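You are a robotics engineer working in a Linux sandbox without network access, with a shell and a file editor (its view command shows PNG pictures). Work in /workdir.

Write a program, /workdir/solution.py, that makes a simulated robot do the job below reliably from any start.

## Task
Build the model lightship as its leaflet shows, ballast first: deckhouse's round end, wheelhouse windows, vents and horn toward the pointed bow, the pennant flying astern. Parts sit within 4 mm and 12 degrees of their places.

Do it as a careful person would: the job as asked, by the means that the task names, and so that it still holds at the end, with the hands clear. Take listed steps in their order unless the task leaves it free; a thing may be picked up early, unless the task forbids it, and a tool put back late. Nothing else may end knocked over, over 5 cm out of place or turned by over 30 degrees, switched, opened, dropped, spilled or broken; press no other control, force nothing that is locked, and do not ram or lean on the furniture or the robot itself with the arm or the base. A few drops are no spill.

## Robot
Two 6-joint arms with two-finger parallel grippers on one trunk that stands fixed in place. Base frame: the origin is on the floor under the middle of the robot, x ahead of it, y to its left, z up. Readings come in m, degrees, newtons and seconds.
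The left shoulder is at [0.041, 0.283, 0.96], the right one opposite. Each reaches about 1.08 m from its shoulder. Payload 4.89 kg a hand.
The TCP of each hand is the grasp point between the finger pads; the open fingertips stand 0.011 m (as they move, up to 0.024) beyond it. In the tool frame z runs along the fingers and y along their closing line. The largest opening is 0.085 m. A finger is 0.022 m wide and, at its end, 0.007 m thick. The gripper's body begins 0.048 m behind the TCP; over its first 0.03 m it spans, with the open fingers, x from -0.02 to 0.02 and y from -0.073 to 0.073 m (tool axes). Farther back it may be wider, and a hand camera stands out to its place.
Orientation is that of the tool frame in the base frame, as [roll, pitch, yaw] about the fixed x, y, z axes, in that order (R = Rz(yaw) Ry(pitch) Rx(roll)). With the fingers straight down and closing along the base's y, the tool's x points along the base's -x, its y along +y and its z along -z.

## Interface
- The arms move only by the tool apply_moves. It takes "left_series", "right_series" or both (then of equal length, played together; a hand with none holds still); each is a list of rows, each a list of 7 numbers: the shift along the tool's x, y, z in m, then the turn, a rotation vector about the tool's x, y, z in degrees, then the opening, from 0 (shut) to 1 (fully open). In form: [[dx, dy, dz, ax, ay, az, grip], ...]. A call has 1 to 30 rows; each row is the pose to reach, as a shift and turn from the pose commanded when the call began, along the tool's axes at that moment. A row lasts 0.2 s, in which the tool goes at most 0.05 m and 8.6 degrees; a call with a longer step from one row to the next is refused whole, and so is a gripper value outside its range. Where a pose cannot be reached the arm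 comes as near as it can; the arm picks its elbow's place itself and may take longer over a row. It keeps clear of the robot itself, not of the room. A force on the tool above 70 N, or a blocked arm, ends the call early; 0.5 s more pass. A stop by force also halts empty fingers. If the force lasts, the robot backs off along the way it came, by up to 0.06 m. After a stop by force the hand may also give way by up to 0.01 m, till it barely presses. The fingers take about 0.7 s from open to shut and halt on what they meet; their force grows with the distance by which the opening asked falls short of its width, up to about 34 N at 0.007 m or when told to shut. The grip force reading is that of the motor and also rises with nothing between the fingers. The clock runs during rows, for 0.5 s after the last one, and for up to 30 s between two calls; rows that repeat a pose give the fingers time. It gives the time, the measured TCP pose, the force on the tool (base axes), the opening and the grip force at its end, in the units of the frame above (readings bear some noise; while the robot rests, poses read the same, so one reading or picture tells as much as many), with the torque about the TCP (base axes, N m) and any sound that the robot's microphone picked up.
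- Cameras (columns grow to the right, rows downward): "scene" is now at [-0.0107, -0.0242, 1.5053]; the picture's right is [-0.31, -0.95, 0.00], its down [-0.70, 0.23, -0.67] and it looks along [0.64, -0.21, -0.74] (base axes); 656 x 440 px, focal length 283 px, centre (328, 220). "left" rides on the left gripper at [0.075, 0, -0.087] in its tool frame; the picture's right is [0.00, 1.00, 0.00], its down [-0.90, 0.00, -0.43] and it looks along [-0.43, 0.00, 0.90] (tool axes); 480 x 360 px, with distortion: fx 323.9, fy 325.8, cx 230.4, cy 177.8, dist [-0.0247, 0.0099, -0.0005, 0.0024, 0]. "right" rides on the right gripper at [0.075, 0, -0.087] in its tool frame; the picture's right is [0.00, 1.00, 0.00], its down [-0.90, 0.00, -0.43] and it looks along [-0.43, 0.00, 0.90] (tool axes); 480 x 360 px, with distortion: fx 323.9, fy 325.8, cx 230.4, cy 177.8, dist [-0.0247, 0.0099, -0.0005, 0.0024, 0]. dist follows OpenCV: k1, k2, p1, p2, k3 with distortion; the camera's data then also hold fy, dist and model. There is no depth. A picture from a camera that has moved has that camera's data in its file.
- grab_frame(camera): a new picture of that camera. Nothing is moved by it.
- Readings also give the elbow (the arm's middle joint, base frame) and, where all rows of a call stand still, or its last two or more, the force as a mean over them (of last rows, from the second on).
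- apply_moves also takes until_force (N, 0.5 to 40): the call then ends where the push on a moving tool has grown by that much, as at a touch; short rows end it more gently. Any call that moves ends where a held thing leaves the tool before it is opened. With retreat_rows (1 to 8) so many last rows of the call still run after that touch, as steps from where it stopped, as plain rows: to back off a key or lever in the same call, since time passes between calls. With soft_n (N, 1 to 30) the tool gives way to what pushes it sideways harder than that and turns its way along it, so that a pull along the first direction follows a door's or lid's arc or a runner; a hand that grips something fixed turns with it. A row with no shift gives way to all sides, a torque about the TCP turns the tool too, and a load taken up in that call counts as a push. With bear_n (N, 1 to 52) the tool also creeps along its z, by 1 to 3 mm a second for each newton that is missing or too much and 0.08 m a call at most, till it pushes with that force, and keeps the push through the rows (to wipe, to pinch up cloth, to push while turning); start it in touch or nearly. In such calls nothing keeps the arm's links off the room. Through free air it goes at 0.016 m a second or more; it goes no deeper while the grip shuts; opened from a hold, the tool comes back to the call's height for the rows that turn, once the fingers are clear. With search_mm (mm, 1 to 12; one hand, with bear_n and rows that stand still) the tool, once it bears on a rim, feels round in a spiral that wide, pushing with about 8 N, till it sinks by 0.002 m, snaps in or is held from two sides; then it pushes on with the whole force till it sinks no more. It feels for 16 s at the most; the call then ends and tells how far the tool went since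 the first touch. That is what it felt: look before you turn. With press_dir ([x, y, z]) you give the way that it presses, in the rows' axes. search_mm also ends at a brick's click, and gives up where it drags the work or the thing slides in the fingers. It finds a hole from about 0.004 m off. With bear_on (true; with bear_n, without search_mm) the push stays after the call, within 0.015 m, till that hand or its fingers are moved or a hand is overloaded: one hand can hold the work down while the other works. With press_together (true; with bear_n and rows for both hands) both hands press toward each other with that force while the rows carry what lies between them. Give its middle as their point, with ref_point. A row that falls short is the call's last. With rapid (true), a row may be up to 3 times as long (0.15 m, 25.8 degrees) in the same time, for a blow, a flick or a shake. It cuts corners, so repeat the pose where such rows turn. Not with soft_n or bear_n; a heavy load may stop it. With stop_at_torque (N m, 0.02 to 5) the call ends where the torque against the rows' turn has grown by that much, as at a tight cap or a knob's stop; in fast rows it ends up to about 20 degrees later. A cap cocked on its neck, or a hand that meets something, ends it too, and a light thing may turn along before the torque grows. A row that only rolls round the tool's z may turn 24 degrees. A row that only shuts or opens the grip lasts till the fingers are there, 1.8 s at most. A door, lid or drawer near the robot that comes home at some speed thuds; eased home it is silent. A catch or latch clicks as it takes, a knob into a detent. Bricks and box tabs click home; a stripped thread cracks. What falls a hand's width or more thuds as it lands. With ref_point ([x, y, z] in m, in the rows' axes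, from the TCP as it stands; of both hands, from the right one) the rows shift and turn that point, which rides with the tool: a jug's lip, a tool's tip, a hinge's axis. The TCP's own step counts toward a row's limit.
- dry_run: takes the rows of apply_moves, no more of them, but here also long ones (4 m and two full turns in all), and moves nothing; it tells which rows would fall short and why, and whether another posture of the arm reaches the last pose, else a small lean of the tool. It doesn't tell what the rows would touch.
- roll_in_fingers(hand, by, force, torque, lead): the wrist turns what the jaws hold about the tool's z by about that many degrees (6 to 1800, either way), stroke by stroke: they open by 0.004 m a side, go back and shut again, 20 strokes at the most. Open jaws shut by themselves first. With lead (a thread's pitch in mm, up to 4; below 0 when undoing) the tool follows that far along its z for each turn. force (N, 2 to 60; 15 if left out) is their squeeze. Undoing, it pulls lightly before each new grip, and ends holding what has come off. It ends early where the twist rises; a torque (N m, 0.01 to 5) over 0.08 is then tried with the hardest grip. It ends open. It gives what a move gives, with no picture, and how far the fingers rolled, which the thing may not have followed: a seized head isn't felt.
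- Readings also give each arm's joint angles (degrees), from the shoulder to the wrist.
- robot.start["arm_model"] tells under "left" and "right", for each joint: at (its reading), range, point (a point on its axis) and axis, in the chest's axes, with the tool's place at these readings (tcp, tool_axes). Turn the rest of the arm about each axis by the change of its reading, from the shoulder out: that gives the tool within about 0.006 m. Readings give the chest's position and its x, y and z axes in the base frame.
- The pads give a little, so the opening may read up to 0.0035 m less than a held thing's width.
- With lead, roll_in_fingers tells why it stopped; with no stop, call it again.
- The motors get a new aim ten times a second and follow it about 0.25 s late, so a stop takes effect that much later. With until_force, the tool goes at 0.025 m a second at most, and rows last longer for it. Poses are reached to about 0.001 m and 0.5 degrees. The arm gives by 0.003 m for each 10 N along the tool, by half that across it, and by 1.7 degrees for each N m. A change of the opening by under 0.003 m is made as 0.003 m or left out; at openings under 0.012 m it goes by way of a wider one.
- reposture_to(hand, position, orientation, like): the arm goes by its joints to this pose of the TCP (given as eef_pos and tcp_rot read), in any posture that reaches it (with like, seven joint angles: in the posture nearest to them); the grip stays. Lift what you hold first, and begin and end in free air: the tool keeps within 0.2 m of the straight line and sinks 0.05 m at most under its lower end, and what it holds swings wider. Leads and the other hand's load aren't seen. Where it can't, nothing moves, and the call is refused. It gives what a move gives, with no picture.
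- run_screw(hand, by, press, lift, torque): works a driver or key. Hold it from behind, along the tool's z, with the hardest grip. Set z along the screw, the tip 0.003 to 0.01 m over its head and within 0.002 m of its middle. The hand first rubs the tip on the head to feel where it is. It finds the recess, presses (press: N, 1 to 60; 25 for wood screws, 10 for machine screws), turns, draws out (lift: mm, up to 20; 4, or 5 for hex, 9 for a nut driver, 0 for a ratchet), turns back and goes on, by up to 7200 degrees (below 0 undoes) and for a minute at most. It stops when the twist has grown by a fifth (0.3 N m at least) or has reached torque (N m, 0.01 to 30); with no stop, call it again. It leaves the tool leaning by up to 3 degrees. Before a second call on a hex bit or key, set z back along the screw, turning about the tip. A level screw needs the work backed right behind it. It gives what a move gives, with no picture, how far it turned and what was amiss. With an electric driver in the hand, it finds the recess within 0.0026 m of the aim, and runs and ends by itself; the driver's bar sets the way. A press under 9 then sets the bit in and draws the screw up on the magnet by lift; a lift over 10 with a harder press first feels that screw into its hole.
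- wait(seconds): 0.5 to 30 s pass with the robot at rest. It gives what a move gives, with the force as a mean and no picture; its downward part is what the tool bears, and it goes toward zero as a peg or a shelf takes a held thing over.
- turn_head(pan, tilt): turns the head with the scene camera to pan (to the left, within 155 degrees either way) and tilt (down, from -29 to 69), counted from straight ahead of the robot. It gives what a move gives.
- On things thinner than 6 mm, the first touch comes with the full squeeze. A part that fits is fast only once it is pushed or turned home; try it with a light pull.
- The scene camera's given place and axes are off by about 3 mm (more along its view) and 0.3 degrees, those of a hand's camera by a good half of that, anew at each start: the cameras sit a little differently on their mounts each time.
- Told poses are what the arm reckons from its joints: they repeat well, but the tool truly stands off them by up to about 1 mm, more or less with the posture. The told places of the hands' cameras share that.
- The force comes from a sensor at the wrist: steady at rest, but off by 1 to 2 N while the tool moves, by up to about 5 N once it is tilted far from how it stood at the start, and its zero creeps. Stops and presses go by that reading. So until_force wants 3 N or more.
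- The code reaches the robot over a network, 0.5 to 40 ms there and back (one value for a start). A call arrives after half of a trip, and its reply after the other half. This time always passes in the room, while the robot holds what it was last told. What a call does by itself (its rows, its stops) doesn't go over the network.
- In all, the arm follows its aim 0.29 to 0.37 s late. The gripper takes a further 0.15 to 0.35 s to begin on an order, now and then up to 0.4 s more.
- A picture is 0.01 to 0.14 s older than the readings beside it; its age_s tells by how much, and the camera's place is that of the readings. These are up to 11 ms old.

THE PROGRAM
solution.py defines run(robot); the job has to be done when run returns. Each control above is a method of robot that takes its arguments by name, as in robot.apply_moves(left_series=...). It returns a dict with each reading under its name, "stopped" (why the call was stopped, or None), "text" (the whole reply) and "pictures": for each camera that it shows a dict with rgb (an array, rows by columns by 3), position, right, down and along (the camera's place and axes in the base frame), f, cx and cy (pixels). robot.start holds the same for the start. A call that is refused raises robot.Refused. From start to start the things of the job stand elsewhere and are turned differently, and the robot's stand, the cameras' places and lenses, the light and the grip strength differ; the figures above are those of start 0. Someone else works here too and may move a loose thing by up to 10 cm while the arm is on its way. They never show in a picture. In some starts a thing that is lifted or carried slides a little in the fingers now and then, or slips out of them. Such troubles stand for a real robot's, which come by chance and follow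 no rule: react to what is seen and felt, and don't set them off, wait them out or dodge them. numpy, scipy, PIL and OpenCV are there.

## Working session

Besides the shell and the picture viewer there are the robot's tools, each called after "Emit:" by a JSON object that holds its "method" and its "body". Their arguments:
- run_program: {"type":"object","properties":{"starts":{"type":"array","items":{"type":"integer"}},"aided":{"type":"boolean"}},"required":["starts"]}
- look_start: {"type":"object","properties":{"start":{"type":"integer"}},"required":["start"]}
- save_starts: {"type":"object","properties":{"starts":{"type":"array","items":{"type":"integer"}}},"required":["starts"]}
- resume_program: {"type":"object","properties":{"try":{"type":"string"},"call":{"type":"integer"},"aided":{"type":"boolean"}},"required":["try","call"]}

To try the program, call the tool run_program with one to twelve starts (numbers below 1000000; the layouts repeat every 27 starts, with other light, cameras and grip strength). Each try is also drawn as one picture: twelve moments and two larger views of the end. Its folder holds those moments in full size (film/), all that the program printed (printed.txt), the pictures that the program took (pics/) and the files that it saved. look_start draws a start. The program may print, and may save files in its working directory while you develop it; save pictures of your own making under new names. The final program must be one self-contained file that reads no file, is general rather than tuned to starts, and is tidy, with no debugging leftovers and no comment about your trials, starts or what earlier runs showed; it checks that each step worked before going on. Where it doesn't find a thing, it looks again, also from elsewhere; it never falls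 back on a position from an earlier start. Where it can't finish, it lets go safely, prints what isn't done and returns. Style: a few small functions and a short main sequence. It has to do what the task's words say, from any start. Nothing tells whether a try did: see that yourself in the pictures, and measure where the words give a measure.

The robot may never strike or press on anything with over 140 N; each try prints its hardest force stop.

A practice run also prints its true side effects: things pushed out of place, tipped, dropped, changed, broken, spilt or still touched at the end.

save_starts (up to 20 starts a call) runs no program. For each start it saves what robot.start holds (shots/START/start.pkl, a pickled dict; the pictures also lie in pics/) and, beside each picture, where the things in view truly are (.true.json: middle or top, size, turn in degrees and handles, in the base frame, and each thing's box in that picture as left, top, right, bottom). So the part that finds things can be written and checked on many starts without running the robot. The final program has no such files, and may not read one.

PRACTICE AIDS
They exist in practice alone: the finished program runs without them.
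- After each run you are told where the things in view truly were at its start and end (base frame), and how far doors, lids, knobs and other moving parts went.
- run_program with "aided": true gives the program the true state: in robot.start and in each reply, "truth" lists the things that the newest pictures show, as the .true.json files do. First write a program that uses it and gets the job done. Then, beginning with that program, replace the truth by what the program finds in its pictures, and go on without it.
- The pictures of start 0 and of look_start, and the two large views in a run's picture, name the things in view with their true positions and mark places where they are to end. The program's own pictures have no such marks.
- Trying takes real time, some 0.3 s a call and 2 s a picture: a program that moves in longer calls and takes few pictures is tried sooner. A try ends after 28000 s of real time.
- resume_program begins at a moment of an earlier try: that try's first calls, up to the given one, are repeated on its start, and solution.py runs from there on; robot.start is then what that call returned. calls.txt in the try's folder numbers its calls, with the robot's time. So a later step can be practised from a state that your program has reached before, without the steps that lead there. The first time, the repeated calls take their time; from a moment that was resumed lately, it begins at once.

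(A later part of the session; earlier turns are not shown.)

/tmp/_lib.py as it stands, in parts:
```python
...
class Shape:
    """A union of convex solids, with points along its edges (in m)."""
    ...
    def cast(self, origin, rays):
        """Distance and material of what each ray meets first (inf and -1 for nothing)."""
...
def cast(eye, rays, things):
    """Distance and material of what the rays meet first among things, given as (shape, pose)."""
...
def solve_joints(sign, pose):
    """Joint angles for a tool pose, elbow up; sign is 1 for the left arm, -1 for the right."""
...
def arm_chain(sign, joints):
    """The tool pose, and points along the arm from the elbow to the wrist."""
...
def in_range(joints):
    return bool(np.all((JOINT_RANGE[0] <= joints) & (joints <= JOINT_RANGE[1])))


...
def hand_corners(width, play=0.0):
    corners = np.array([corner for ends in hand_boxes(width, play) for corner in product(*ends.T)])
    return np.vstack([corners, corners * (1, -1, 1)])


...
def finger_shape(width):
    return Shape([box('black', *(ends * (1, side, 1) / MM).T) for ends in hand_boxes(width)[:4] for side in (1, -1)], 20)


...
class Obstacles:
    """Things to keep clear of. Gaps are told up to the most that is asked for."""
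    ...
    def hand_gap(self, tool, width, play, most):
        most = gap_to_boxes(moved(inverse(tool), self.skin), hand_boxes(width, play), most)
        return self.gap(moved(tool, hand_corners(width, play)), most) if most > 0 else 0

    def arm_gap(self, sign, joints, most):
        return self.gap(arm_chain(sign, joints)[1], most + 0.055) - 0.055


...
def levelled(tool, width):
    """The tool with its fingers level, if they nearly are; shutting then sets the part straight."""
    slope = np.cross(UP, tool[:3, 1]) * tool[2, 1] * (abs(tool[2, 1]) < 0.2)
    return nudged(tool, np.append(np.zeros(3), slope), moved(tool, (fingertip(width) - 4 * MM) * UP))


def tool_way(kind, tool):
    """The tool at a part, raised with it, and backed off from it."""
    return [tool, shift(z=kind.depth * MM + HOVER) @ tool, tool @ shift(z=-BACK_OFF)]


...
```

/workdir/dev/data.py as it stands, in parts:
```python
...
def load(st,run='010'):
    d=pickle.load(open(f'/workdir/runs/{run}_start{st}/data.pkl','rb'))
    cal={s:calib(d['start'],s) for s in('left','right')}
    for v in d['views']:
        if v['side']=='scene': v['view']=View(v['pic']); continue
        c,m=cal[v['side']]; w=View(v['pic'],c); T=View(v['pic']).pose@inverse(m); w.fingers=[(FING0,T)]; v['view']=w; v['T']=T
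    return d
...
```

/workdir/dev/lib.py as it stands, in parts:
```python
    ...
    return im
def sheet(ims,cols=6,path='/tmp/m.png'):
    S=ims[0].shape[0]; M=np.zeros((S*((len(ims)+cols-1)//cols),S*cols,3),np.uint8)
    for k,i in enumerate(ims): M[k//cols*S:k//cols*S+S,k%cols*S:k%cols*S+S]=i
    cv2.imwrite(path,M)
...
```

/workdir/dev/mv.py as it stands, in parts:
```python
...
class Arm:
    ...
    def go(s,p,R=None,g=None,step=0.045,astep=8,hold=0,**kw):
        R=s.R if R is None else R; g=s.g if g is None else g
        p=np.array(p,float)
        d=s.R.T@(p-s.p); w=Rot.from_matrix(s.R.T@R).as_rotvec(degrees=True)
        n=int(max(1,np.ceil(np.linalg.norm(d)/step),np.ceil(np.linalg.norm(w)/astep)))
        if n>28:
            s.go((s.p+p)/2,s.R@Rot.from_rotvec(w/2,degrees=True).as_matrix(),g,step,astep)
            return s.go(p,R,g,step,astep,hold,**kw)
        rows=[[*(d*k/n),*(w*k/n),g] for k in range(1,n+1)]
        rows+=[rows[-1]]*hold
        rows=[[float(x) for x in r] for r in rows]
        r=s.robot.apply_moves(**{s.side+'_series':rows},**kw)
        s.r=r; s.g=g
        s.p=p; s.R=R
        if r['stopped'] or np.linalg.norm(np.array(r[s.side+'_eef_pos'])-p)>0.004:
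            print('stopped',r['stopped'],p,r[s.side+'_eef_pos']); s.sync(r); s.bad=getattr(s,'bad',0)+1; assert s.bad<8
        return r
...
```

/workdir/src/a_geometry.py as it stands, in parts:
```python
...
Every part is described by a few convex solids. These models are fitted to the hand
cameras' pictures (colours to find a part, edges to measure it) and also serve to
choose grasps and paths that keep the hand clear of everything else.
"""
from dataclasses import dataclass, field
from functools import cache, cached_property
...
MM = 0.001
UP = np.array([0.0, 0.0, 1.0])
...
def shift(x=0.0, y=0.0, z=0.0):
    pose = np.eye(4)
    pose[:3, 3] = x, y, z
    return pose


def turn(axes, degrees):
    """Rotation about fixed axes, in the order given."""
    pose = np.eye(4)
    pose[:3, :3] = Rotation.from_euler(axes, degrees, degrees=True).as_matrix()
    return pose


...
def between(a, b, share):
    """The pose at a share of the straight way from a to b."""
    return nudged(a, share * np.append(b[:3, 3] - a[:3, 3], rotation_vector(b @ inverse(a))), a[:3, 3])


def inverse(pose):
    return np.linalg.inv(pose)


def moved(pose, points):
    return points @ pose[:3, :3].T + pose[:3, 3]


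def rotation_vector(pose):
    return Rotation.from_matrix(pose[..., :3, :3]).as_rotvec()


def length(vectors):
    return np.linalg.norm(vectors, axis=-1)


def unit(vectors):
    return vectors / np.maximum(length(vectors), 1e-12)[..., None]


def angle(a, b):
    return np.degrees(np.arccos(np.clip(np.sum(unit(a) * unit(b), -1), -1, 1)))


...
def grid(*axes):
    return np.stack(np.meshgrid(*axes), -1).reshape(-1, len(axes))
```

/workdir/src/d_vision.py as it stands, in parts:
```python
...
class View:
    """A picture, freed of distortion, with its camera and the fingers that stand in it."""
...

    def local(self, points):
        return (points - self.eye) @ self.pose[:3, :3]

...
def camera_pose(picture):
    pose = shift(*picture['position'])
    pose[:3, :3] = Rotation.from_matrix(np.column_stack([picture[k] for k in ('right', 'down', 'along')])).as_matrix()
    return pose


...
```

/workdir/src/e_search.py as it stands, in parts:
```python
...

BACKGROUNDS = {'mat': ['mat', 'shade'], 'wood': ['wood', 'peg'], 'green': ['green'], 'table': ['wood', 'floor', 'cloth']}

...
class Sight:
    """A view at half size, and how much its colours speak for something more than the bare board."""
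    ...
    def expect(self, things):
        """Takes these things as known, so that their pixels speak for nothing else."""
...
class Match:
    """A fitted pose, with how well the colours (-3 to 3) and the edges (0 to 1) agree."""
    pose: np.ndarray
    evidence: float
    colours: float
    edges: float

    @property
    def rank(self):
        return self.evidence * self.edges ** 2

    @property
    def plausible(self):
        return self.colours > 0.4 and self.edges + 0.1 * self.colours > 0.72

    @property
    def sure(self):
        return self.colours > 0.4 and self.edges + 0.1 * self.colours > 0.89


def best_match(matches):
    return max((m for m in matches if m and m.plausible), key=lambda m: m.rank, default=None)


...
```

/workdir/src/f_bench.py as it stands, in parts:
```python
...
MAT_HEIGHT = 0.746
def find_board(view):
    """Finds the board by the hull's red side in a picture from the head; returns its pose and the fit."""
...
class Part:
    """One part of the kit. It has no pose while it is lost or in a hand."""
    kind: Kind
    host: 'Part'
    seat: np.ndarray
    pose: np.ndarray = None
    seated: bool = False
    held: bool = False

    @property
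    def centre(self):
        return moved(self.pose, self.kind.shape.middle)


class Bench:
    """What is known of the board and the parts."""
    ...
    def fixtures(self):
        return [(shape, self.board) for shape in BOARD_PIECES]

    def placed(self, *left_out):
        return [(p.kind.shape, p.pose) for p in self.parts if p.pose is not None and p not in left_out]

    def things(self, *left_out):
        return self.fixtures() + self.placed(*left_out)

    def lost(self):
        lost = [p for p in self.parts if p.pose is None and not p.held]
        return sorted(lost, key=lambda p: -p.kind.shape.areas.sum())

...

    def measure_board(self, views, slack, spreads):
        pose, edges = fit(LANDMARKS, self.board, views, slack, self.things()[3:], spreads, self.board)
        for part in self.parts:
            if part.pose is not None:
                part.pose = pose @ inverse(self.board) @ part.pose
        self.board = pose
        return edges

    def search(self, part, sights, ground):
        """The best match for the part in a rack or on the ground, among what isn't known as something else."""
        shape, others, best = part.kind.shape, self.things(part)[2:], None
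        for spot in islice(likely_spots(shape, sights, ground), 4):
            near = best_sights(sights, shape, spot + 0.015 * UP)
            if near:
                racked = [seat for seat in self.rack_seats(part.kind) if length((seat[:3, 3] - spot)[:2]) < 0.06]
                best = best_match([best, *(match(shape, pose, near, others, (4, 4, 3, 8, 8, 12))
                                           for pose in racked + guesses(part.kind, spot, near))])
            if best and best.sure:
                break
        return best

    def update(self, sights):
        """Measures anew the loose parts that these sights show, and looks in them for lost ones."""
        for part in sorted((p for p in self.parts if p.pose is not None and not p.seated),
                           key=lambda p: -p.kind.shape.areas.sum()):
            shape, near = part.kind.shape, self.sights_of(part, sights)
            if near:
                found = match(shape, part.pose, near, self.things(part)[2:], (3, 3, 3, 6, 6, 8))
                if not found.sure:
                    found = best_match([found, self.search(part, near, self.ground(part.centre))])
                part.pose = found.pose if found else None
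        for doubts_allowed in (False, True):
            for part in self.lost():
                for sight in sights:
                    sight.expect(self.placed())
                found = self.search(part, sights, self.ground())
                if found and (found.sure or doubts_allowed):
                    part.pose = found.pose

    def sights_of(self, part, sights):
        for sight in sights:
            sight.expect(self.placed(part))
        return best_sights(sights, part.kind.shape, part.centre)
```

```bash
cd /workdir; export OMP_NUM_THREADS=1; python3 - <<'E'
p='/workdir/src/e_search.py'; s=open(p).read()
a=s.index("    @property\n    def plausible"); b=s.index("def best_match")
s=s[:a]+'''    @property
    def quality(self):
        """A large part is told by its colours, even where its edges are faint."""
        return (self.edges + 0.1 * self.colours + 0.15 * (self.evidence > 3500)) * (self.colours > 0.4)


'''+s[b:]
s=s.replace("if m and m.plausible)","if m and m.quality > PLAUSIBLE)")
s=s.replace("BACKGROUNDS = {","PLAUSIBLE, SURE = 0.74, 0.89\nBACKGROUNDS = {")
open(p,'w').write(s)
p='/workdir/src/f_bench.py'; s=open(p).read()
s=s.replace("if best and best.sure:","if best and best.quality > SURE:").replace("if not found.sure:","if found.quality < SURE:").replace("(found.sure or doubts_allowed)","(found.quality > SURE or doubts_allowed)")
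open(p,'w').write(s)
p='/workdir/src/d_vision.py'; s=open(p).read()
s=s.replace('''    def local(self, points):''','''    def within(self, frame):
        """The same view, told in another frame."""
        view = copy(self)
        view.pose = inverse(frame) @ self.pose
        view.eye, view.fingers = view.pose[:3, 3], [(shape, inverse(frame) @ pose) for shape, pose in self.fingers]
        return view

    def local(self, points):''')
open(p,'w').write(s)
p='/workdir/src/a_geometry.py'; s=open(p).read()
s=s.replace("from dataclasses import dataclass, field","from copy import copy\nfrom dataclasses import dataclass")
open(p,'w').write(s)
E
cat > src/j_arm.py <<'E'
# ---------------------------------------------------------------- moving an arm

class Mishap(Exception):
    """A step didn't go as it should."""


def pad(material, faces, side):
    corner = [(6.13 + 4.8 * np.cos(a), 6.77 + 4.8 * np.sin(a)) for a in np.radians([0, 30, 60, 90])]
    return material, np.array([(sign * x, side * y, z) for x, z in corner + [(10.93, -25.75)]
                               for sign in (1, -1) for y in faces])


OPEN_PADS = Shape([pad(material, faces, side) for side in (1, -1)
                   for material, faces in (('black', (42.54, 44.06)), ('other', (44.06, 49.13)))])


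def camera_correction(picture, tool):
    """How a hand's camera sits off its told place, from where the open fingers show in its picture."""
    view = View(picture)
    fits = [fit(OPEN_PADS, tool @ shift(x * MM, 0, z * MM), [view], (4, 4, 4, 0.2, 0.2, 0.2), spreads=(2, 1, 0.4))
            for x, z in product((-1.5, 1.5), (-2, 2))]
    return inverse(view.pose) @ tool @ inverse(max(fits, key=lambda result: result[1])[0]) @ view.pose


def paced(curve, speed=1.0):
    """Poses along a curve (a function of 0 to 1), a row apart, easing in and out."""
    shares = np.linspace(0, 1, 25)
    poses = np.array([curve(share) for share in shares])
    steps = inverse(poses[:-1]) @ poses[1:]
    effort = np.cumsum([0, *np.maximum(length(steps[:, :3, 3]) / 0.044, length(rotation_vector(steps)) / 0.13)]) / speed
    count = np.arange(1, int(effort[-1] + 3.6))
    rates = np.minimum(1, 0.4 * np.minimum(count, count[::-1]))
    return [curve(share) for share in np.interp(np.cumsum(rates) / rates.sum() * effort[-1], effort, shares)]


def straight(a, b, speed=1.0):
    return paced(lambda share: between(a, b, share), speed) if np.abs(a - b).max() > 1e-6 else []


class Arm:
    """One arm with its camera. load is the shape that it holds and its pose in the tool's frame."""

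    def __init__(self, robot, side):
        self.robot, self.side, self.sign = robot, side, 1 if side == 'left' else -1
        self.opening, self.load, self.mat_colour = MAX_OPENING, None, np.array([105.0, 105.0, 85.0])
        self.read(robot.start)
        picture = robot.start['pictures'][side]
        self.correction = camera_correction(picture, self.pose)
        self.mount = inverse(self.pose) @ camera_pose(picture) @ self.correction
        self.parking = shift(0.35, 0.55 * self.sign, 1.1) @ DOWN

    def read(self, reply):
        self.pose = shift(*reply[f'{self.side}_eef_pos']) @ turn('xyz', reply[f'{self.side}_tcp_rot'])
        self.width, self.stopped = reply[f'{self.side}_grip_width'], reply.get('stopped')

    def settle(self):
        self.read(self.robot.wait(seconds=0.5))

    def view(self):
        self.settle()
        picture = self.robot.grab_frame(camera=self.side)['pictures'][self.side]
        return View(picture, self.correction, [(finger_shape(round(self.width, 3)), self.pose)])

    def sight(self, view, bench):
        sight = Sight(view, bench.fixtures(), self.mat_colour)
        self.mat_colour = sight.mat_colour
        return sight

    def follow(self, poses, **options):
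        """Goes through the poses, a row each, until something stops it."""
        for first in range(0, len(poses), 20):
            steps = inverse(self.pose) @ np.array(poses[first:first + 20])
            rows = np.column_stack([steps[:, :3, 3], np.degrees(rotation_vector(steps)),
                                    np.full(len(steps), self.opening / MAX_OPENING)])
            self.read(self.robot.apply_moves(**{f'{self.side}_series': rows.tolist()}, **options))
            if self.stopped:
                return

    def go(self, poses, **options):
        """Goes through the poses, where nothing should stop it."""
        self.follow(poses, **options)
        if poses and (self.stopped or length(self.pose[:3, 3] - poses[-1][:3, 3]) > 8 * MM):
            raise Mishap(f'the {self.side} arm stopped short: {self.stopped}')

    def slide(self, pose, speed=0.6, **options):
        self.go(straight(self.pose, pose, speed), **options)

    def grip(self, opening):
        self.opening = min(opening, MAX_OPENING)
        self.follow([self.pose])
        self.settle()

    def reaches(self, pose):
        return in_range(solve_joints(self.sign, pose))

    def outline(self, pose):
        """Points on the hand and on its load."""
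        points = [hand_corners(round(max(self.width, self.opening), 3))]
        return moved(pose, np.vstack(points + ([moved(self.load[1], self.load[0].skin)] if self.load else [])))

    def gap(self, pose, obstacles, most=0.02):
        most = obstacles.hand_gap(pose, round(max(self.width, self.opening), 3), 0.0, most)
        most = obstacles.gap(self.outline(pose), most) if self.load else most
        return obstacles.arm_gap(self.sign, solve_joints(self.sign, pose), most)

    def raised(self, pose, height):
        """The pose with all of the hand above a height, drawn in as far as the reach demands."""
        pose = shift(z=max(0, height - self.outline(pose)[:, 2].min())) @ pose
        inward = unit((SHOULDER * (1, self.sign, 1) - pose[:3, 3]) * (1, 1, 0))
        drawn = (shift(*(inward * step)) @ pose for step in np.arange(0, 0.3, 0.02))
        return next(filter(self.reaches, drawn), pose)

    def route(self, goal, obstacles, height):
        """A way to the goal that crosses above a height, and how much more room it would need."""
        ends = [self.raised(pose, height) for pose in (self.pose, goal)]
        first, last = (solve_joints(self.sign, pose) for pose in ends)
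        over = paced(lambda share: arm_chain(self.sign, first + share * (last - first))[0])
        lack = max(0.015 - min(self.gap(pose, obstacles) for pose in over),
                   height - 0.03 - min(self.outline(pose)[:, 2].min() for pose in over))
        for low, high in zip((self.pose, goal), ends):
            gaps = [self.gap(between(low, high, share), obstacles) for share in np.linspace(0, 1, 8)]
            lack = max(lack, min(gaps[0], 0.008) - MM - min(gaps))
        return straight(self.pose, ends[0]) + over + straight(ends[1], goal), lack

    def travel(self, goal, obstacles):
        """Goes to the goal over everything on the table."""
        routes = []
        for height in MAT_HEIGHT + np.array([0.09, 0.13, 0.17, 0.21, 0.25, 0.32]):
            routes.append(self.route(goal, obstacles, height))
            if routes[-1][1] <= 0:
                break
        self.go(min(routes, key=lambda route: route[1])[0])

    def viewpoints(self, target, distance, things, obstacles, size=0.012):
        """Tool poses from which the camera sees the target, each with a cost; the cheapest first."""
        around, joints, found = target + size * grid((-1, 0, 1), (-1, 0, 1), [0]), solve_joints(self.sign, self.pose), []
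        for heading_, elevation in product(range(0, 360, 30), (85, 72, 60, 48)):
            for further in (0, 0.04, 0.08):
                camera = shift(*target) @ turn('xz', (-90 - elevation, heading_)) @ turn('z', 180) @ shift(z=-distance - further)
                tool = camera @ inverse(self.mount)
                if self.reaches(tool) and self.outline(tool)[:, 2].min() > MAT_HEIGHT + 0.09 and self.gap(tool, obstacles) > 0.018:
                    eye = camera[:3, 3]
                    hidden = np.mean(cast(eye, unit(around - eye), things)[0] < length(around - eye))
                    way = np.abs(solve_joints(self.sign, tool) - joints).max()
                    found.append((6 * hidden + way / 100 + 10 * further + abs(elevation - 68) / 60, tool))
                    break
        return sorted(found, key=lambda viewpoint: viewpoint[0])


E
cat > src/k_job.py <<'E'
# ---------------------------------------------------------------- the job

class Builder:
    """Looks for the parts, takes them and seats them, with one arm at a time."""

    def __init__(self, robot):
        self.robot, self.bench, self.arm = robot, Bench(), None
        self.arms = {arm.sign: arm for arm in (Arm(robot, 'left'), Arm(robot, 'right'))}

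    def obstacles(self, *left_out):
        return Obstacles(self.bench.things(*left_out))

    def park(self, arm):
        if length(arm.pose[:3, 3] - arm.parking[:3, 3]) > 0.02:
            arm.opening = MAX_OPENING
            if self.bench.board is None:
                arm.go(straight(arm.pose, arm.parking))
            else:
                arm.travel(arm.parking, self.obstacles())

    def use(self, sign):
        """Makes way for one arm by parking the other."""
        self.park(self.arms[-sign])
        self.arm = self.arms[sign]
        return self.arm

    def arm_for(self, point):
        """The arm on whose side a point lies; near the middle, the one that is at work."""
        return self.use(self.arm.sign if self.arm and abs(point[1]) < 0.08 else 1 if point[1] > 0 else -1)

    # ---- looking

    def look(self, target, distance, count, *left_out):
        """Views of a point, from as many different directions."""
        arm, obstacles, views = self.arm_for(target), self.obstacles(), []
        arm.opening = MAX_OPENING
        for _ in range(count):
            options = [(cost + sum(max(0, 42 - angle(moved(tool, arm.mount[:3, 3]) - target, view.eye - target)) / 8
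                                   for view in views), tool)
                       for cost, tool in arm.viewpoints(target, distance, self.bench.things(*left_out), obstacles)]
            if options:
                arm.travel(min(options, key=lambda option: option[0])[1], obstacles)
                views.append(arm.view())
        return views

    def locate_board(self):
        board, edges = find_board(View(self.robot.start['pictures']['scene']))
        for pan in (0, -15, 15):
            if edges < 0.65 or self.bench.board is not None and pan == 0:
                for arm in self.arms.values():
                    self.park(arm)
                self.robot.turn_head(pan=pan, tilt=45)
                board, edges = find_board(View(self.robot.grab_frame(camera='scene')['pictures']['scene']))
        if edges < 0.55:
            raise Mishap('the hull is not to be seen')
        self.bench.move_board(board)

    def survey(self, closely=False):
        """Looks over the whole board with the hands' cameras."""
        bench, views = self.bench, []
        columns, rows = (8, (-0.19, -0.06, 0.1)) if closely else (6, (-0.15, 0.07))
        for column, x in enumerate(np.linspace(-0.39, 0.39, columns)):
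            for y in rows[::(-1) ** column]:
                spot = moved(bench.board, np.array([x, y, 0.02]))
                views += [(view, self.arm) for view in self.look(spot, 0.24 if closely else 0.32, 1)]
        if bench.measure_board([view for view, _ in views], (15, 15, 15, 0.2, 0.2, 1), (8, 4, 2, 1, 0.5)) < 0.55:
            self.locate_board()
            raise Mishap('the board is not where it was thought to be')
        bench.update([arm.sight(view, bench) for view, arm in views])

    def inspect(self, target, distance, *left_out):
        views = self.look(target, distance, 2, *left_out)
        self.bench.measure_board(views, (1, 1, 1, 0.05, 0.05, 0.1), (2, 1, 0.5))
        sights = [self.arm.sight(view, self.bench) for view in views]
        self.bench.update(sights)
        return sights

    def find(self, part):
        """Gets a close look at the part, wherever it is; returns those sights."""
        wider = iter([lambda: self.inspect(part.last_seen, 0.33), self.survey, lambda: self.survey(closely=True)])
        for _ in range(6):
            if part.pose is None:
                next(wider, self.survey)()
            else:
                centre = part.centre
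                sights = self.inspect(centre, 0.19 + 0.6 * part.kind.shape.radius, part)
                if part.pose is not None and length(part.centre - centre) < 0.05:
                    return sights
        raise Mishap('it is not to be found')

    # ---- taking

    def take(self, part, plan, sights):
        """Goes over the part, checks that it is still there, grasps it and lifts it."""
        arm, shape, grasp = self.use(plan.sign), part.kind.shape, plan.grasp
        arm.opening = min(grasp.width + 2 * PLAY, MAX_OPENING)
        arm.travel(tool_way(part.kind, levelled(plan.source @ grasp.pose, grasp.width))[2], self.obstacles())
        last = arm.sight(arm.view(), self.bench)
        near, others = self.bench.sights_of(part, sights), self.bench.things(part)[2:]
        last.expect(self.bench.placed(part))
        check = match(shape, plan.source, [last], others, (2, 2, 1, 2, 2, 4))
        if check.quality < 0.65 or length(moved(check.pose, shape.middle) - part.centre) > 3 * MM:
            raise Mishap('it has moved')
        pose, _ = fit(shape, check.pose, [s.view for s in near] + 2 * [last.view], (2, 2, 2, 3, 3, 4), others, (1, 0.5, 0.3))
        tool, lifted, _ = tool_way(part.kind, levelled(pose @ grasp.pose, grasp.width))
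        arm.slide(tool @ shift(z=-0.03))
        arm.go(straight(arm.pose, tool, 0.12) + [tool], until_force=10)
        arm.grip(0)
        if not -4 * MM < arm.width - grasp.width < 3 * MM:
            raise Mishap('the grasp missed')
        part.last_seen, part.pose, part.held = part.centre, None, True
        arm.load = shape, inverse(grasp.pose)
        arm.slide(lifted, 0.3)

    # ---- placing

    def measure_load(self, views):
        """Measures how the part sits in the fingers, from views given with their tool poses."""
        shape, pose = self.arm.load
        views = [view.within(tool) for view, tool in views]
        firm = fit(shape, pose, views, (0.7, 0.3, 0.7, 1, 3, 1), spreads=(1.5, 0.8, 0.4, 0.3))
        slid = max((fit(shape, shift(z=z * MM) @ pose, views, (4, 0.3, 4, 1, 15, 1.5), spreads=(3, 1.5, 0.8, 0.4, 0.3))
                    for z in (0, 5)), key=lambda result: result[1])
        pose, edges = slid if slid[1] > firm[1] + 0.03 else firm
        if edges < 0.35:
            raise Mishap('it is askew in the fingers')
        self.arm.load = shape, pose

    def measure_host(self, host, views, others):
        """Measures anew the part or board that is to take the load; returns how far it was off."""
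        if host is None:
            before = self.bench.board
            self.bench.measure_board(views, (2, 2, 0.7, 0.1, 0.1, 0.3), (2, 1, 0.5, 0.3), others)
            return self.bench.board @ inverse(before)
        before = host.pose
        host.pose, edges = fit(host.kind.shape, before, views, (2, 2, 0.7, 1, 1, 1), self.bench.things(host)[2:] + others)
        if edges < 0.45:
            raise Mishap(f'the {host.kind.name} is not where it was')
        return host.pose @ inverse(before)

    def aim(self, part, goal, host):
        """Hovers over the goal and measures both the load and its seat; returns the true goal."""
        arm, obstacles = self.arm, self.obstacles()
        hover = tool_way(part.kind, goal @ inverse(arm.load[1]))[1]
        back = unit(hover[:3, 0] * (-1, -1, 0))
        asides = [shift(*(0.035 * way + 0.01 * UP)) @ hover for way in (back, np.cross(back, UP), np.cross(UP, back), -back)]
        views = []
        for tool in [pose for pose in asides if arm.reaches(pose) and arm.gap(pose, obstacles) > 0.008][:1] + [hover]:
            if views:
                arm.slide(tool)
            else:
                arm.travel(tool, obstacles)
            views.append((arm.view(), arm.pose))
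        self.measure_load(views)
        for view, tool in views:
            view.fingers.append((arm.load[0], tool @ arm.load[1]))
        return self.measure_host(host, [view for view, _ in views], []) @ goal

    def insert(self, part, goal):
        """Lowers the load onto its goal; tells whether it got there."""
        arm, down = self.arm, -goal[:3, 2] if goal[2, 2] > 0.99 else -UP
        tool = goal @ inverse(arm.load[1])
        above = shift(*(-down * (part.kind.depth + 4) * MM)) @ tool
        if not arm.reaches(tool) or arm.gap(above, self.obstacles()) < 0.5 * MM:
            raise Mishap('it sits in the fingers so that it cannot be placed')
        arm.go(straight(arm.pose, above, 0.4) + 2 * [above])
        arm.follow(straight(arm.pose, shift(*(down * 6 * MM)) @ tool, 0.06), until_force=10)
        if (tool[:3, 3] - arm.pose[:3, 3]) @ down > 3 * MM:
            arm.follow(3 * [arm.pose], bear_n=15, search_mm=3, press_dir=(down @ arm.pose[:3, :3]).tolist())
        return (tool[:3, 3] - arm.pose[:3, 3]) @ down < 3 * MM

    def let_go(self, part, width):
        arm = self.arm
        part.pose, part.held, arm.load = arm.pose @ arm.load[1], False, None
        arm.grip(width + 2 * PLAY)
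        arm.slide(arm.pose @ shift(z=-BACK_OFF), 0.4)

    def check_seat(self, part, goal, views):
        """Measures a part that should sit in its place, and notes whether it does."""
        shape = part.kind.shape
        sights = [self.arm.sight(view, self.bench) for view in views]
        for sight in sights:
            sight.expect(self.bench.placed(part))
        others = self.bench.things(part)[2:]
        part.pose, edges = max((fit(shape, pose, views, (1, 1, 3, 2, 2, 3), others) for pose in (goal, part.pose)),
                               key=lambda result: result[1])
        off = inverse(goal) @ part.pose
        part.seated = edges > 0.4 and length(off[:3, 3]) < 2.5 * MM and np.degrees(length(rotation_vector(off))) < 6

    def place(self, part, plan, final):
        for _ in range(3):
            goal = self.aim(part, plan.goal, part.host if final else None)
            if self.insert(part, goal):
                break
            self.arm.slide(tool_way(part.kind, goal @ inverse(self.arm.load[1]))[1], 0.3)
        else:
            raise Mishap('it does not go into its seat')
        self.let_go(part, plan.grasp.width)
        if final:
            self.arm.grip(MAX_OPENING if self.obstacles().hand_gap(self.arm.pose, MAX_OPENING, 0.0, 0.01) > 0.005 else self.arm.opening)
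            self.check_seat(part, goal, [self.arm.view()])

    def recover(self, part):
        """Frees the hand after a mishap."""
        arm = self.arm
        if part.held:
            part.last_seen, part.held, arm.load = arm.pose[:3, 3] * (1, 1, 0) + MAT_HEIGHT * UP, False, None
        arm.grip(max(arm.opening, arm.width + 2 * PLAY))
        arm.follow(straight(arm.pose, shift(z=0.04) @ arm.pose, 0.4))

    def seat(self, part):
        """Brings one part to its place, by way of other places if need be."""
        for _ in range(10):
            try:
                sights = self.find(part)
                plan, final = plan_step(self.bench, part)
                if plan is None:
                    raise Mishap('there is no way to grasp it')
                self.take(part, plan, sights)
                self.place(part, plan, final)
            except (Mishap, self.robot.Refused) as mishap:
                print(f'{part.kind.name}: {mishap}')
                self.recover(part)
            if part.seated:
                return True
        return False


def run(robot):
    builder = Builder(robot)
    builder.locate_board()
    builder.survey()
    for part in builder.bench.parts:
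        builder.bench.prefer_forward(part)
        if not builder.seat(part):
            break
    for arm in builder.arms.values():
        builder.park(arm)
    left = [part.kind.name for part in builder.bench.parts if not part.seated]
    print(f'Not in place: {", ".join(left)}.' if left else 'The lightship is built.')
E
python3 - <<'E'
p='/workdir/src/f_bench.py'; s=open(p).read()
a=s.index("    def measure_board("); b=s.index("    def search(")
s=s[:a]+'''    def move_board(self, pose):
        for part in self.parts:
            if part.pose is not None:
                part.pose = pose @ inverse(self.board) @ part.pose
        self.board = pose

    def measure_board(self, views, slack, spreads, others=()):
        pose, edges = fit(LANDMARKS, self.board, views, slack, [*self.things()[3:], *others], spreads, self.board)
        self.move_board(pose)
        return edges

    def prefer_forward(self, part):
        """Of like parts, the first to be seated is the one that lies nearest to the bow."""
        for twin in self.parts:
            if twin.kind is part.kind and not twin.seated and twin.pose is not None:
                if part.pose is None or (twin.centre - part.centre) @ self.board[:3, 0] > 0:
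                    part.pose, twin.pose = twin.pose, part.pose

'''+s[b:]
s=s.replace("    seated: bool = False\n","    last_seen: np.ndarray = None\n    seated: bool = False\n")
s=s.replace("                part.pose = found.pose if found else None\n","                part.last_seen, part.pose = part.centre, found.pose if found else None\n")
open(p,'w').write(s)
p='/workdir/src/k_job.py'; s=open(p).read()
s=s.replace("wider = iter([lambda: self.inspect(part.last_seen, 0.33), self.survey, lambda: self.survey(closely=True)])","wider = iter([lambda: self.inspect(part.last_seen, 0.33), self.survey][2 * (part.last_seen is None):]\n                     + [lambda: self.survey(closely=True)])")
open(p,'w').write(s)
E
cat > dev/debug.py <<'E'


# ======== debugging wrappers
import time as _time, pickle as _pickle
_T0=_time.time(); _STATE={'clock':0,'calls':0}
np.set_printoptions(precision=2,suppress=True,linewidth=200)
def _log(*a): print(f"[{_STATE['calls']:4d} {_STATE['clock']:6.1f} {_time.time()-_T0:5.0f}]",*a,flush=True)
def _d(a,b,frame=None):
    D=inverse(a)@b; return f"{D[:3,3]*1000}mm {np.degrees(rotation_vector(D))}d"
class _Robot:
    def __init__(s,r): s.r=r; s.start=r.start; s.Refused=r.Refused
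    def __getattr__(s,n):
        def call(**k):
            out=getattr(s.r,n)(**k); _STATE['calls']+=1; _STATE['clock']=out.get('clock',_STATE['clock']); _STATE['last']=out
            if 'truth' in out: _STATE['truth']=out['truth']
            if n=='apply_moves' and (out['stopped'] or 'bear_n' in k):
                side='left' if 'left_series' in k else 'right'
                _log('   stop:',out['stopped'],out[side+'_force'],'|',out['text'].split('\n')[0][:330] if 'bear_n' in k else '')
            return out
        return call
def _wrap(cls,name,after=None,before=None):
    old=getattr(cls,name)
    def new(self,*a,**k):
        pre=before(self,*a,**k) if before else None
        out=old(self,*a,**k)
        if after: after(self,out,pre,*a,**k)
        return out
    setattr(cls,name,new)
def _search(s,m,pre,part,*a):
    if m or _time.time()-pre>3: _log('   search',part.kind.name,m and f'q{m.quality:.2f} c{m.colours:.1f} e{m.edges:.2f} at {moved(inverse(s.board)@m.pose,part.kind.shape.middle)*1000} tilt {angle(m.pose[:3,2],UP):.0f}')
_wrap(Bench,'search',_search,lambda *a:_time.time())
_wrap(Bench,'measure_board',lambda s,e,pre,*a:_log(f'   board e{e:.2f}',_d(pre,s.board)),lambda s,*a:s.board)
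_wrap(Bench,'update',lambda s,o,pre,*a:s.lost() and _log('   lost:',[p.kind.name for p in s.lost()]))
_plan_step=plan_step
def plan_step(bench,part):
    t=_time.time(); pl,fin=_plan_step(bench,part)
    if pl: _log(f"PLAN {part.kind.name} {'LR'[pl.sign<0]} cost {pl.cost:.1f} (grasp {pl.grasp.cost:.1f} w{pl.grasp.width*1000:.0f}) lean {angle((pl.source@pl.grasp.pose)[:3,2],-UP):.0f},{angle((pl.goal@pl.grasp.pose)[:3,2],-UP):.0f} tilt {angle(part.pose[:3,2],UP):.0f} from {moved(inverse(bench.board),part.centre)*1000}",'' if fin else f'STOP at {moved(inverse(bench.board),pl.goal[:3,3])*1000} tilt {angle(pl.goal[:3,2],UP):.0f}',f'{_time.time()-t:.0f}s')
    else: _pickle.dump((bench.board,[(p.pose,p.seated) for p in bench.parts],bench.parts.index(part)),open(f"noplan{_STATE['calls']}.pkl",'wb'))
    return pl,fin
_match=match
def match(shape,pose,sights,others,slack,*a):
    m=_match(shape,pose,sights,others,slack,*a)
    if slack==(2,2,1,2,2,4): _log(f'   pregrasp q{m.quality:.2f} e{m.edges:.2f}',_d(pose,m.pose))
    return m
_fit=fit
def fit(shape,pose,views,slack,*a,**k):
    p,e=_fit(shape,pose,views,slack,*a,**k)
    tag={(0.7,0.3,0.7,1,3,1):'firm',(4,0.3,4,1,15,1.5):'slid',(2,2,0.7,1,1,1):'host',(1,1,3,2,2,3):'seat'}.get(tuple(slack))
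    if tag: _log(f'   {tag} e{e:.2f}',_d(pose,p))
    return p,e
_wrap(Builder,'take',lambda s,o,pre,part,plan,si:_log(f'   taken w{s.arm.width*1000:.1f}'))
def _ins(s,o,pre,part,goal):
    _log('   inserted',o,_d(goal,s.arm.pose@s.arm.load[1]),_STATE['last'][s.arm.side+'_force'])
_wrap(Builder,'insert',_ins)
_wrap(Builder,'check_seat',lambda s,o,pre,part,goal,v:_log('   SEATED' if part.seated else '   NOT SEATED',part.kind.name,_d(goal,part.pose)))
_run=run
def run(robot): _run(_Robot(robot))
E
cat > build.sh <<'E'
#!/bin/bash
# ./build.sh [debug]
cd /workdir; cat src/*.py > solution.py; [ -n "$1" ] && cat dev/$1.py >> solution.py; python3 -c "import solution" && echo built
E
chmod +x build.sh; ./build.sh debug
python3 - <<'E'
import sys; sys.path.insert(0,'/workdir/dev')
from plantest import *
st=pickle.load(open('/workdir/shots/3/start.pkl','rb'))
class R: start=st
a=Arm(R,'left'); B=bench(3); ob=Obstacles(B.things()); t=time.time()
v=a.viewpoints(B.parts[0].centre,.2,B.things(B.parts[0]),ob); print(len(v),time.time()-t,v[0],v[0][1]@a.mount)
t=time.time(); r=a.route(v[0][1],ob,.84); print(len(r[0]),r[1],time.time()-t)
E
```

```text
built
48 0.14678287506103516 (np.float64(0.5053855415011518), array([[-0.86,  0.5 ,  0.07,  0.78],
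       [ 0.5 ,  0.87, -0.04,  0.16],
       [-0.08, -0.  , -1.  ,  0.86],
       [ 0.  ,  0.  ,  0.  ,  1.  ]])) [[ 0.5   0.75  0.43  0.71]
 [ 0.87 -0.43 -0.25  0.21]
 [-0.    0.5  -0.87  0.94]
 [ 0.    0.    0.    1.  ]]
9 -0.0049999999999999975 0.05880594253540039
```

Emit:
{"method": "run_program", "body": {"starts": [3]}}

```text
start 3: the program ran to its end; ended at 3209 s after 2174 calls; force stops 0; side effects: none; picture: runs/011_start3/film.png
truly, at the start (base frame, m): ballast block middle [0.793, 0.155, 0.762], turned 113.0 degrees; deckhouse middle [0.526, -0.544, 0.76], turned -90.0 degrees; blue pennant middle [0.678, 0.182, 0.783], turned -36.0 degrees; skylight middle [0.6, 0.089, 0.762], turned 72.0 degrees; mast middle [0.65, 0.232, 0.814], turned -94.0 degrees; lifeboat middle [0.56, 0.032, 0.762], turned -106.0 degrees; cowl vent middle [0.682, 0.061, 0.77], turned 76.0 degrees; ship funnel middle [0.547, -0.368, 0.782], turned 23.0 degrees; cowl vent middle [0.699, -0.417, 0.771], turned -15.0 degrees; wheelhouse middle [0.647, -0.506, 0.77], turned 53.0 degrees; mast middle [0.599, -0.516, 0.815], turned -94.0 degrees; fog horn middle [0.549, -0.241, 0.756], turned -113.0 degrees; windlass middle [0.801, -0.439, 0.765], turned 84.0 degrees; masthead lantern middle [0.861, 0.133, 0.764], turned -32.0 degrees; masthead lantern middle [0.709, 0.099, 0.764], turned 52.0 degrees; lightship hull middle [0.745, -0.145, 0.791], turned -94.0 degrees
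truly, at the end (base frame, m): ballast block middle [0.744, -0.145, 0.822], turned 86.0 degrees; deckhouse middle [0.526, -0.544, 0.76], turned -90.0 degrees; blue pennant middle [0.678, 0.182, 0.783], turned -36.0 degrees; skylight middle [0.6, 0.089, 0.762], turned 72.0 degrees; mast middle [0.65, 0.232, 0.814], turned -94.0 degrees; lifeboat middle [0.56, 0.032, 0.762], turned -106.0 degrees; cowl vent middle [0.682, 0.061, 0.77], turned 76.0 degrees; ship funnel middle [0.547, -0.368, 0.782], turned 23.0 degrees; cowl vent middle [0.699, -0.417, 0.771], turned -15.0 degrees; wheelhouse middle [0.647, -0.506, 0.77], turned 53.0 degrees; mast middle [0.599, -0.516, 0.815], turned -94.0 degrees; fog horn middle [0.549, -0.241, 0.756], turned -113.0 degrees; windlass middle [0.801, -0.439, 0.765], turned 84.0 degrees; masthead lantern middle [0.861, 0.133, 0.764], turned -32.0 degrees; masthead lantern middle [0.709, 0.099, 0.764], turned 52.0 degrees
t: it is not to be found
[1697 2501.1  1998]    board e0.79 [-0.3   0.16  0.59]mm [ 0.1  -0.03  0.05]d
[1697 2501.1  2004]    lost: ['ballast']
[1737 2559.2  2043]    board e0.78 [ 0.28 -0.19 -0.68]mm [-0.09  0.06 -0.04]d
[1737 2559.2  2048]    search mast q0.85 c0.9 e0.76 at [ 379.97 -120.38   68.6 ] tilt 0
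[1737 2559.2  2050]    lost: ['ballast']
[1812 2651.3  2119]    board e0.79 [-0.13 -0.01  0.12]mm [ 0.02 -0.04 -0.01]d
[1812 2651.3  2129]    search ballast None
[1812 2651.3  2132]    search ballast None
[1812 2651.3  2132]    lost: ['ballast']
[1851 2719.3  2179]    board e0.78 [ 0.22  0.07 -0.07]mm [-0.03 -0.   -0.02]d
[1851 2719.3  2183]    search mast q0.86 c0.9 e0.77 at [ 380.22 -120.27   68.32] tilt 0
[1851 2719.3  2185]    lost: ['ballast']
[1890 2777.8  2226]    board e0.78 [-0.01 -0.02 -0.09]mm [ 0.    0.02 -0.  ]d
[1890 2777.8  2231]    search mast q0.85 c0.9 e0.76 at [ 380.25 -120.18   68.72] tilt 0
[1890 2777.8  2232]    lost: ['ballast']
[1929 2835.0  2275]    board e0.78 [ 0.   -0.03  0.14]mm [-0.01 -0.    0.03]d
[1929 2835.0  2281]    search mast q0.86 c0.9 e0.77 at [ 379.9  -120.27   68.59] tilt 0
[1929 2835.0  2283]    lost: ['ballast']
ballast: it is not to be found
[1938 2858.3  2297]    board e0.79 [-0.3   0.1   0.38]mm [ 0.07 -0.02  0.02]d
[1938 2858.3  2303]    lost: ['ballast']
[1978 2916.9  2350]    board e0.78 [ 0.36 -0.06 -0.52]mm [-0.06  0.01 -0.04]d
[1978 2916.9  2356]    search mast q0.85 c0.8 e0.76 at [ 380.22 -120.28   68.45] tilt 0
[1978 2916.9  2358]    lost: ['ballast']
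[2053 3010.6  2437]    board e0.80 [-0.23 -0.04  0.17]mm [ 0.02 -0.02  0.01]d
[2053 3010.6  2446]    search ballast None
[2053 3010.6  2450]    lost: ['ballast']
[2092 3081.7  2504]    board e0.78 [ 0.21  0.05 -0.19]mm [-0.05  0.02 -0.01]d
[2092 3081.7  2509]    search mast q0.85 c0.9 e0.76 at [ 380.22 -120.28   68.67] tilt 0
[2092 3081.7  2510]    lost: ['ballast']
[2131 3139.1  2555]    board e0.78 [-0.07 -0.01  0.14]mm [0.01 0.01 0.02]d
[2131 3139.1  2558]    search mast q0.86 c0.9 e0.76 at [ 380.06 -120.39   68.59] tilt 0
[2131 3139.1  2560]    lost: ['ballast']
[2170 3196.0  2603]    board e0.78 [ 0.01 -0.03 -0.02]mm [-0.01 -0.01 -0.01]d
[2170 3196.0  2607]    search mast q0.86 c0.8 e0.77 at [ 380.2  -120.24   68.3 ] tilt 0
[2170 3196.0  2608]    lost: ['ballast']
ballast: it is not to be found
Not in place: ballast, deckhouse, cowl vent, cowl vent, lifeboat, funnel, wheelhouse, fog horn, pennant, windlass, skylight, mast, mast, lantern, lantern.
```

```bash
cd /workdir; head -70 runs/011_start3/printed.txt | cut -c1-250; ls runs/011_start3/pics | head -60 | tr '\n' ' '
```

```text
[  39   51.4    39]    board e0.78 [-0.73 -2.53 -3.14]mm [ 0.13  0.   -0.16]d
[  39   51.4    43]    search deckhouse q1.24 c2.8 e0.81 at [ 413.22 -190.72   14.59] tilt 6
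[  39   51.4    45]    search ballast q1.07 c2.8 e0.64 at [-302.18   28.44   14.83] tilt 2
[  39   51.4    47]    search wheelhouse q1.12 c2.4 e0.73 at [366.9  -73.16  24.49] tilt 0
[  39   51.4    47]    search funnel q1.08 c2.4 e0.84 at [ 235.84 -182.21   35.89] tilt 0
[  39   51.4    48]    search mast q1.02 c1.8 e0.83 at [-370.19 -120.73   68.85] tilt 0
[  39   51.4    49]    search mast q0.89 c1.1 e0.78 at [ 380.   -120.34   68.33] tilt 0
[  39   51.4    50]    search skylight q0.98 c2.8 e0.71 at [-223.19 -160.01   15.77] tilt 0
[  39   51.4    51]    search lifeboat q1.08 c2.8 e0.80 at [-164.15 -195.2    15.08] tilt 4
[  39   51.4    52]    search windlass q0.96 c1.6 e0.80 at [289.81  75.97  18.39] tilt 1
[  39   51.4    52]    search lantern q1.05 c2.5 e0.81 at [-241.18  -51.43   17.75] tilt 1
[  39   51.4    53]    search lantern q1.07 c2.2 e0.84 at [-285.38   97.34   18.33] tilt 0
[  39   51.4    54]    search pennant q1.01 c2.4 e0.76 at [-321.8   -89.01   39.02] tilt 1
[  39   51.4    55]    search cowl vent q1.11 c2.7 e0.83 at [274.97 -27.36  24.42] tilt 1
[  39   51.4    56]    search cowl vent q1.09 c2.6 e0.83 at [-201.19  -76.01   24.22] tilt 1
[  39   51.4    57]    search fog horn q0.95 c2.7 e0.68 at [ 109.05 -188.52   10.44] tilt 44
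[  46   84.1    76]    board e0.81 [ 0.19  0.78 -0.08]mm [ 0.05 -0.01  0.07]d
[  46   84.1    77]    search cowl vent q0.90 c1.8 e0.72 at [-203.07  -75.32   26.26] tilt 1
[  46   84.1    78] PLAN ballast L cost 1.3 (grasp 0.6 w26) lean 1,0 tilt 1 from [-302.49   27.38   16.01]  0s
[  49   89.0    81]    pregrasp q1.00 e0.59 [ 1.77 -0.99 -0.23]mm [-1.81 -2.34  1.16]d
[  54   96.8    92]    taken w26.0
[  60  104.0   101]    firm e0.76 [-0.88 -0.25 -0.05]mm [-0.27  0.1   0.03]d
[  60  104.0   101]    slid e0.76 [-0.91 -0.25 -0.1 ]mm [-0.27  0.11  0.03]d
[  60  104.0   101]    slid e0.76 [-0.92 -0.25  4.89]mm [-0.28  0.12  0.03]d
[  60  104.0   101]    board e0.79 [-0.09 -0.49  0.38]mm [ 0.17 -0.07  0.11]d
[  62  109.0   108]    inserted True [-0.31 -0.1  -4.66]mm [-0.2  -0.28 -0.07]d [-0.4, -0.9, -2.1]
[  69  117.0   115]    seat e0.78 [-2.62  0.59 -8.02]mm [-0.54  2.58  0.21]d
[  69  117.0   115]    seat e0.79 [-2.65  0.72 -3.71]mm [-0.33  3.19  0.25]d
[  69  117.0   115]    NOT SEATED ballast [-2.94  0.61 -8.38]mm [-0.53  2.91  0.18]d
[  77  134.8   126]    board e0.81 [-0.32 -0.44 -0.13]mm [-0.1  -0.03 -0.1 ]d
[  77  134.8   127]    search cowl vent q0.93 c1.5 e0.78 at [-226.47  -88.17    7.18] tilt 96
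[  77  134.8   127]    lost: ['ballast']
[  83  143.4   133]    board e0.78 [ 0.06  0.18 -0.42]mm [ 0.02  0.09 -0.  ]d
[  83  143.4   135]    search pennant q0.83 c1.9 e0.64 at [-347.16 -212.25    9.95] tilt 62
[  83  143.4   136]    search cowl vent q1.02 c1.6 e0.86 at [-200.98  -76.06   25.09] tilt 0
[  83  143.4   136]    search ballast q0.96 c2.7 e0.54 at [  93.53 -247.06   16.57] tilt 85
[  89  155.5   145]    board e0.76 [ 0.02 -0.09  0.67]mm [-0.02  0.02 -0.06]d
[  89  155.5   145]    lost: ['ballast']
[ 128  207.2   187]    board e0.78 [ 0.15  0.04 -0.38]mm [-0.13  0.04 -0.05]d
[ 128  207.2   191]    search mast q0.85 c0.9 e0.76 at [ 380.2  -120.     68.03] tilt 0
[ 128  207.2   192]    search pennant q0.98 c2.1 e0.77 at [-323.4   -86.64   34.16] tilt 2
[ 128  207.2   193]    lost: ['ballast']
[ 203  297.4   262]    board e0.78 [-0.05  0.01  0.08]mm [ 0.03 -0.07 -0.01]d
[ 203  297.4   272]    search ballast None
[ 203  297.4   275]    search ballast None
[ 203  297.4   275]    lost: ['ballast']
[ 242  364.9   320]    board e0.78 [ 0.17  0.03 -0.14]mm [-0.01  0.04 -0.01]d
[ 242  364.9   324]    search mast q0.85 c0.8 e0.77 at [ 380.07 -120.03   68.32] tilt 0
[ 242  364.9   325]    lost: ['ballast']
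ballast: it is not to be found
[ 251  385.3   337]    board e0.79 [-0.27  0.    0.52]mm [0.08 0.   0.05]d
[ 251  385.3   343]    lost: ['ballast']
[ 291  444.4   386]    board e0.78 [ 0.22 -0.09 -0.54]mm [-0.07  0.01 -0.04]d
[ 291  444.4   390]    search mast q0.85 c0.9 e0.77 at [ 379.92 -120.05   68.24] tilt 0
[ 291  444.4   391]    lost: ['ballast']
[ 366  534.4   458]    board e0.78 [-0.14  0.02  0.28]mm [ 0.04 -0.04  0.01]d
[ 366  534.4   468]    search ballast None
[ 366  534.4   471]    search ballast None
[ 366  534.4   471]    lost: ['ballast']
[ 405  602.2   518]    board e0.78 [ 0.11  0.11 -0.19]mm [-0.05  0.03 -0.01]d
[ 405  602.2   522]    search mast q0.86 c1.0 e0.76 at [ 380.25 -120.13   68.23] tilt 0
[ 405  602.2   523]    lost: ['ballast']
[ 444  659.0   566]    board e0.78 [-0.04 -0.06  0.11]mm [-0.02  0.01  0.01]d
[ 444  659.0   570]    search mast q0.85 c0.8 e0.77 at [ 379.95 -120.16   68.24] tilt 0
[ 444  659.0   572]    lost: ['ballast']
[ 483  716.1   611]    board e0.78 [ 0.08  0.07 -0.07]mm [ 0.01 -0.01 -0.  ]d
[ 483  716.1   616]    search mast q0.87 c1.0 e0.77 at [ 380.07 -120.11   68.51] tilt 0
[ 483  716.1   618]    lost: ['ballast']
ballast: it is not to be found
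[ 492  737.0   629]    board e0.79 [-0.39  0.17  0.26]mm [ 0.08 -0.01  0.07]d
000_left.json 000_left.png 000_right.json 000_right.png 000_scene.json 000_scene.png 005_left.json 005_left.png 009_left.json 009_left.png 012_left.json 012_left.png 016_left.json 016_left.png 019_left.json 019_left.png 023_left.json 023_left.png 030_right.json 030_right.png 033_right.json 033_right.png 037_right.json 037_right.png 040_right.json 040_right.png 044_right.json 044_right.png 047_right.json 047_right.png 053_left.json 053_left.png 056_left.json 056_left.png 060_left.json 060_left.png 070_left.json 070_left.png 073_left.json 073_left.png 084_left.json 084_left.png 091_right.json 091_right.png 094_right.json 094_right.png 098_right.json 098_right.png 1002_left.json 1002_left.png 1008_right.json 1008_right.png 1011_right.json 1011_right.png 1014_right.json 1014_right.png 1017_right.json 1017_right.png 101_right.json 101_right.png 
```

```bash
cd /workdir; cat > dev/pics.py <<'E'
import sys,glob,cv2,numpy as np,os
# pics.py RUN first last  -> /tmp/m.png
run,a,b=sys.argv[1],int(sys.argv[2]),int(sys.argv[3]); cols=int(sys.argv[4]) if len(sys.argv)>4 else 3
d=glob.glob(f'/workdir/runs/{run}*')[0]
fs=sorted((int(os.path.basename(f).split('_')[0]),f) for f in glob.glob(d+'/pics/*.png'))
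ims=[]
for n,f in fs:
    if a<=n<=b:
        im=cv2.resize(cv2.imread(f),(480,360)); im=(255*(im/255)**.8).astype('u1'); cv2.putText(im,os.path.basename(f),(3,14),0,.5,(0,255,255),1); ims.append(im)
print(len(ims))
while len(ims)%cols: ims.append(ims[0]*0)
cv2.imwrite('/tmp/m.png',np.vstack([np.hstack(ims[i:i+cols]) for i in range(0,len(ims),cols)]))
E
python3 dev/pics.py 011 50 95; sed -n 38,72p runs/011_start3/calls.txt | cut -c1-150
```

```text
8
38 51.4 s wait
39 51.4 s grab_frame
40 73.4 s apply_moves
41 78.3 s apply_moves
42 79.3 s wait
43 79.3 s grab_frame
44 83.1 s apply_moves
45 84.1 s wait
46 84.1 s grab_frame
47 88.0 s apply_moves
48 89.0 s wait
49 89.0 s grab_frame
50 90.5 s apply_moves
51 92.9 s apply_moves
52 94.1 s apply_moves
53 95.1 s wait
54 96.8 s apply_moves
55 100.7 s apply_moves
56 101.7 s wait
57 101.8 s grab_frame
58 103.0 s apply_moves
59 104.0 s wait
60 104.0 s grab_frame
61 106.0 s apply_moves
62 109.0 s apply_moves
63 110.3 s apply_moves
64 111.3 s wait
65 113.1 s apply_moves
66 114.9 s apply_moves
67 116.0 s wait
68 117.0 s wait
69 117.0 s grab_frame
70 122.8 s apply_moves
71 124.4 s apply_moves
72 128.9 s apply_moves
```

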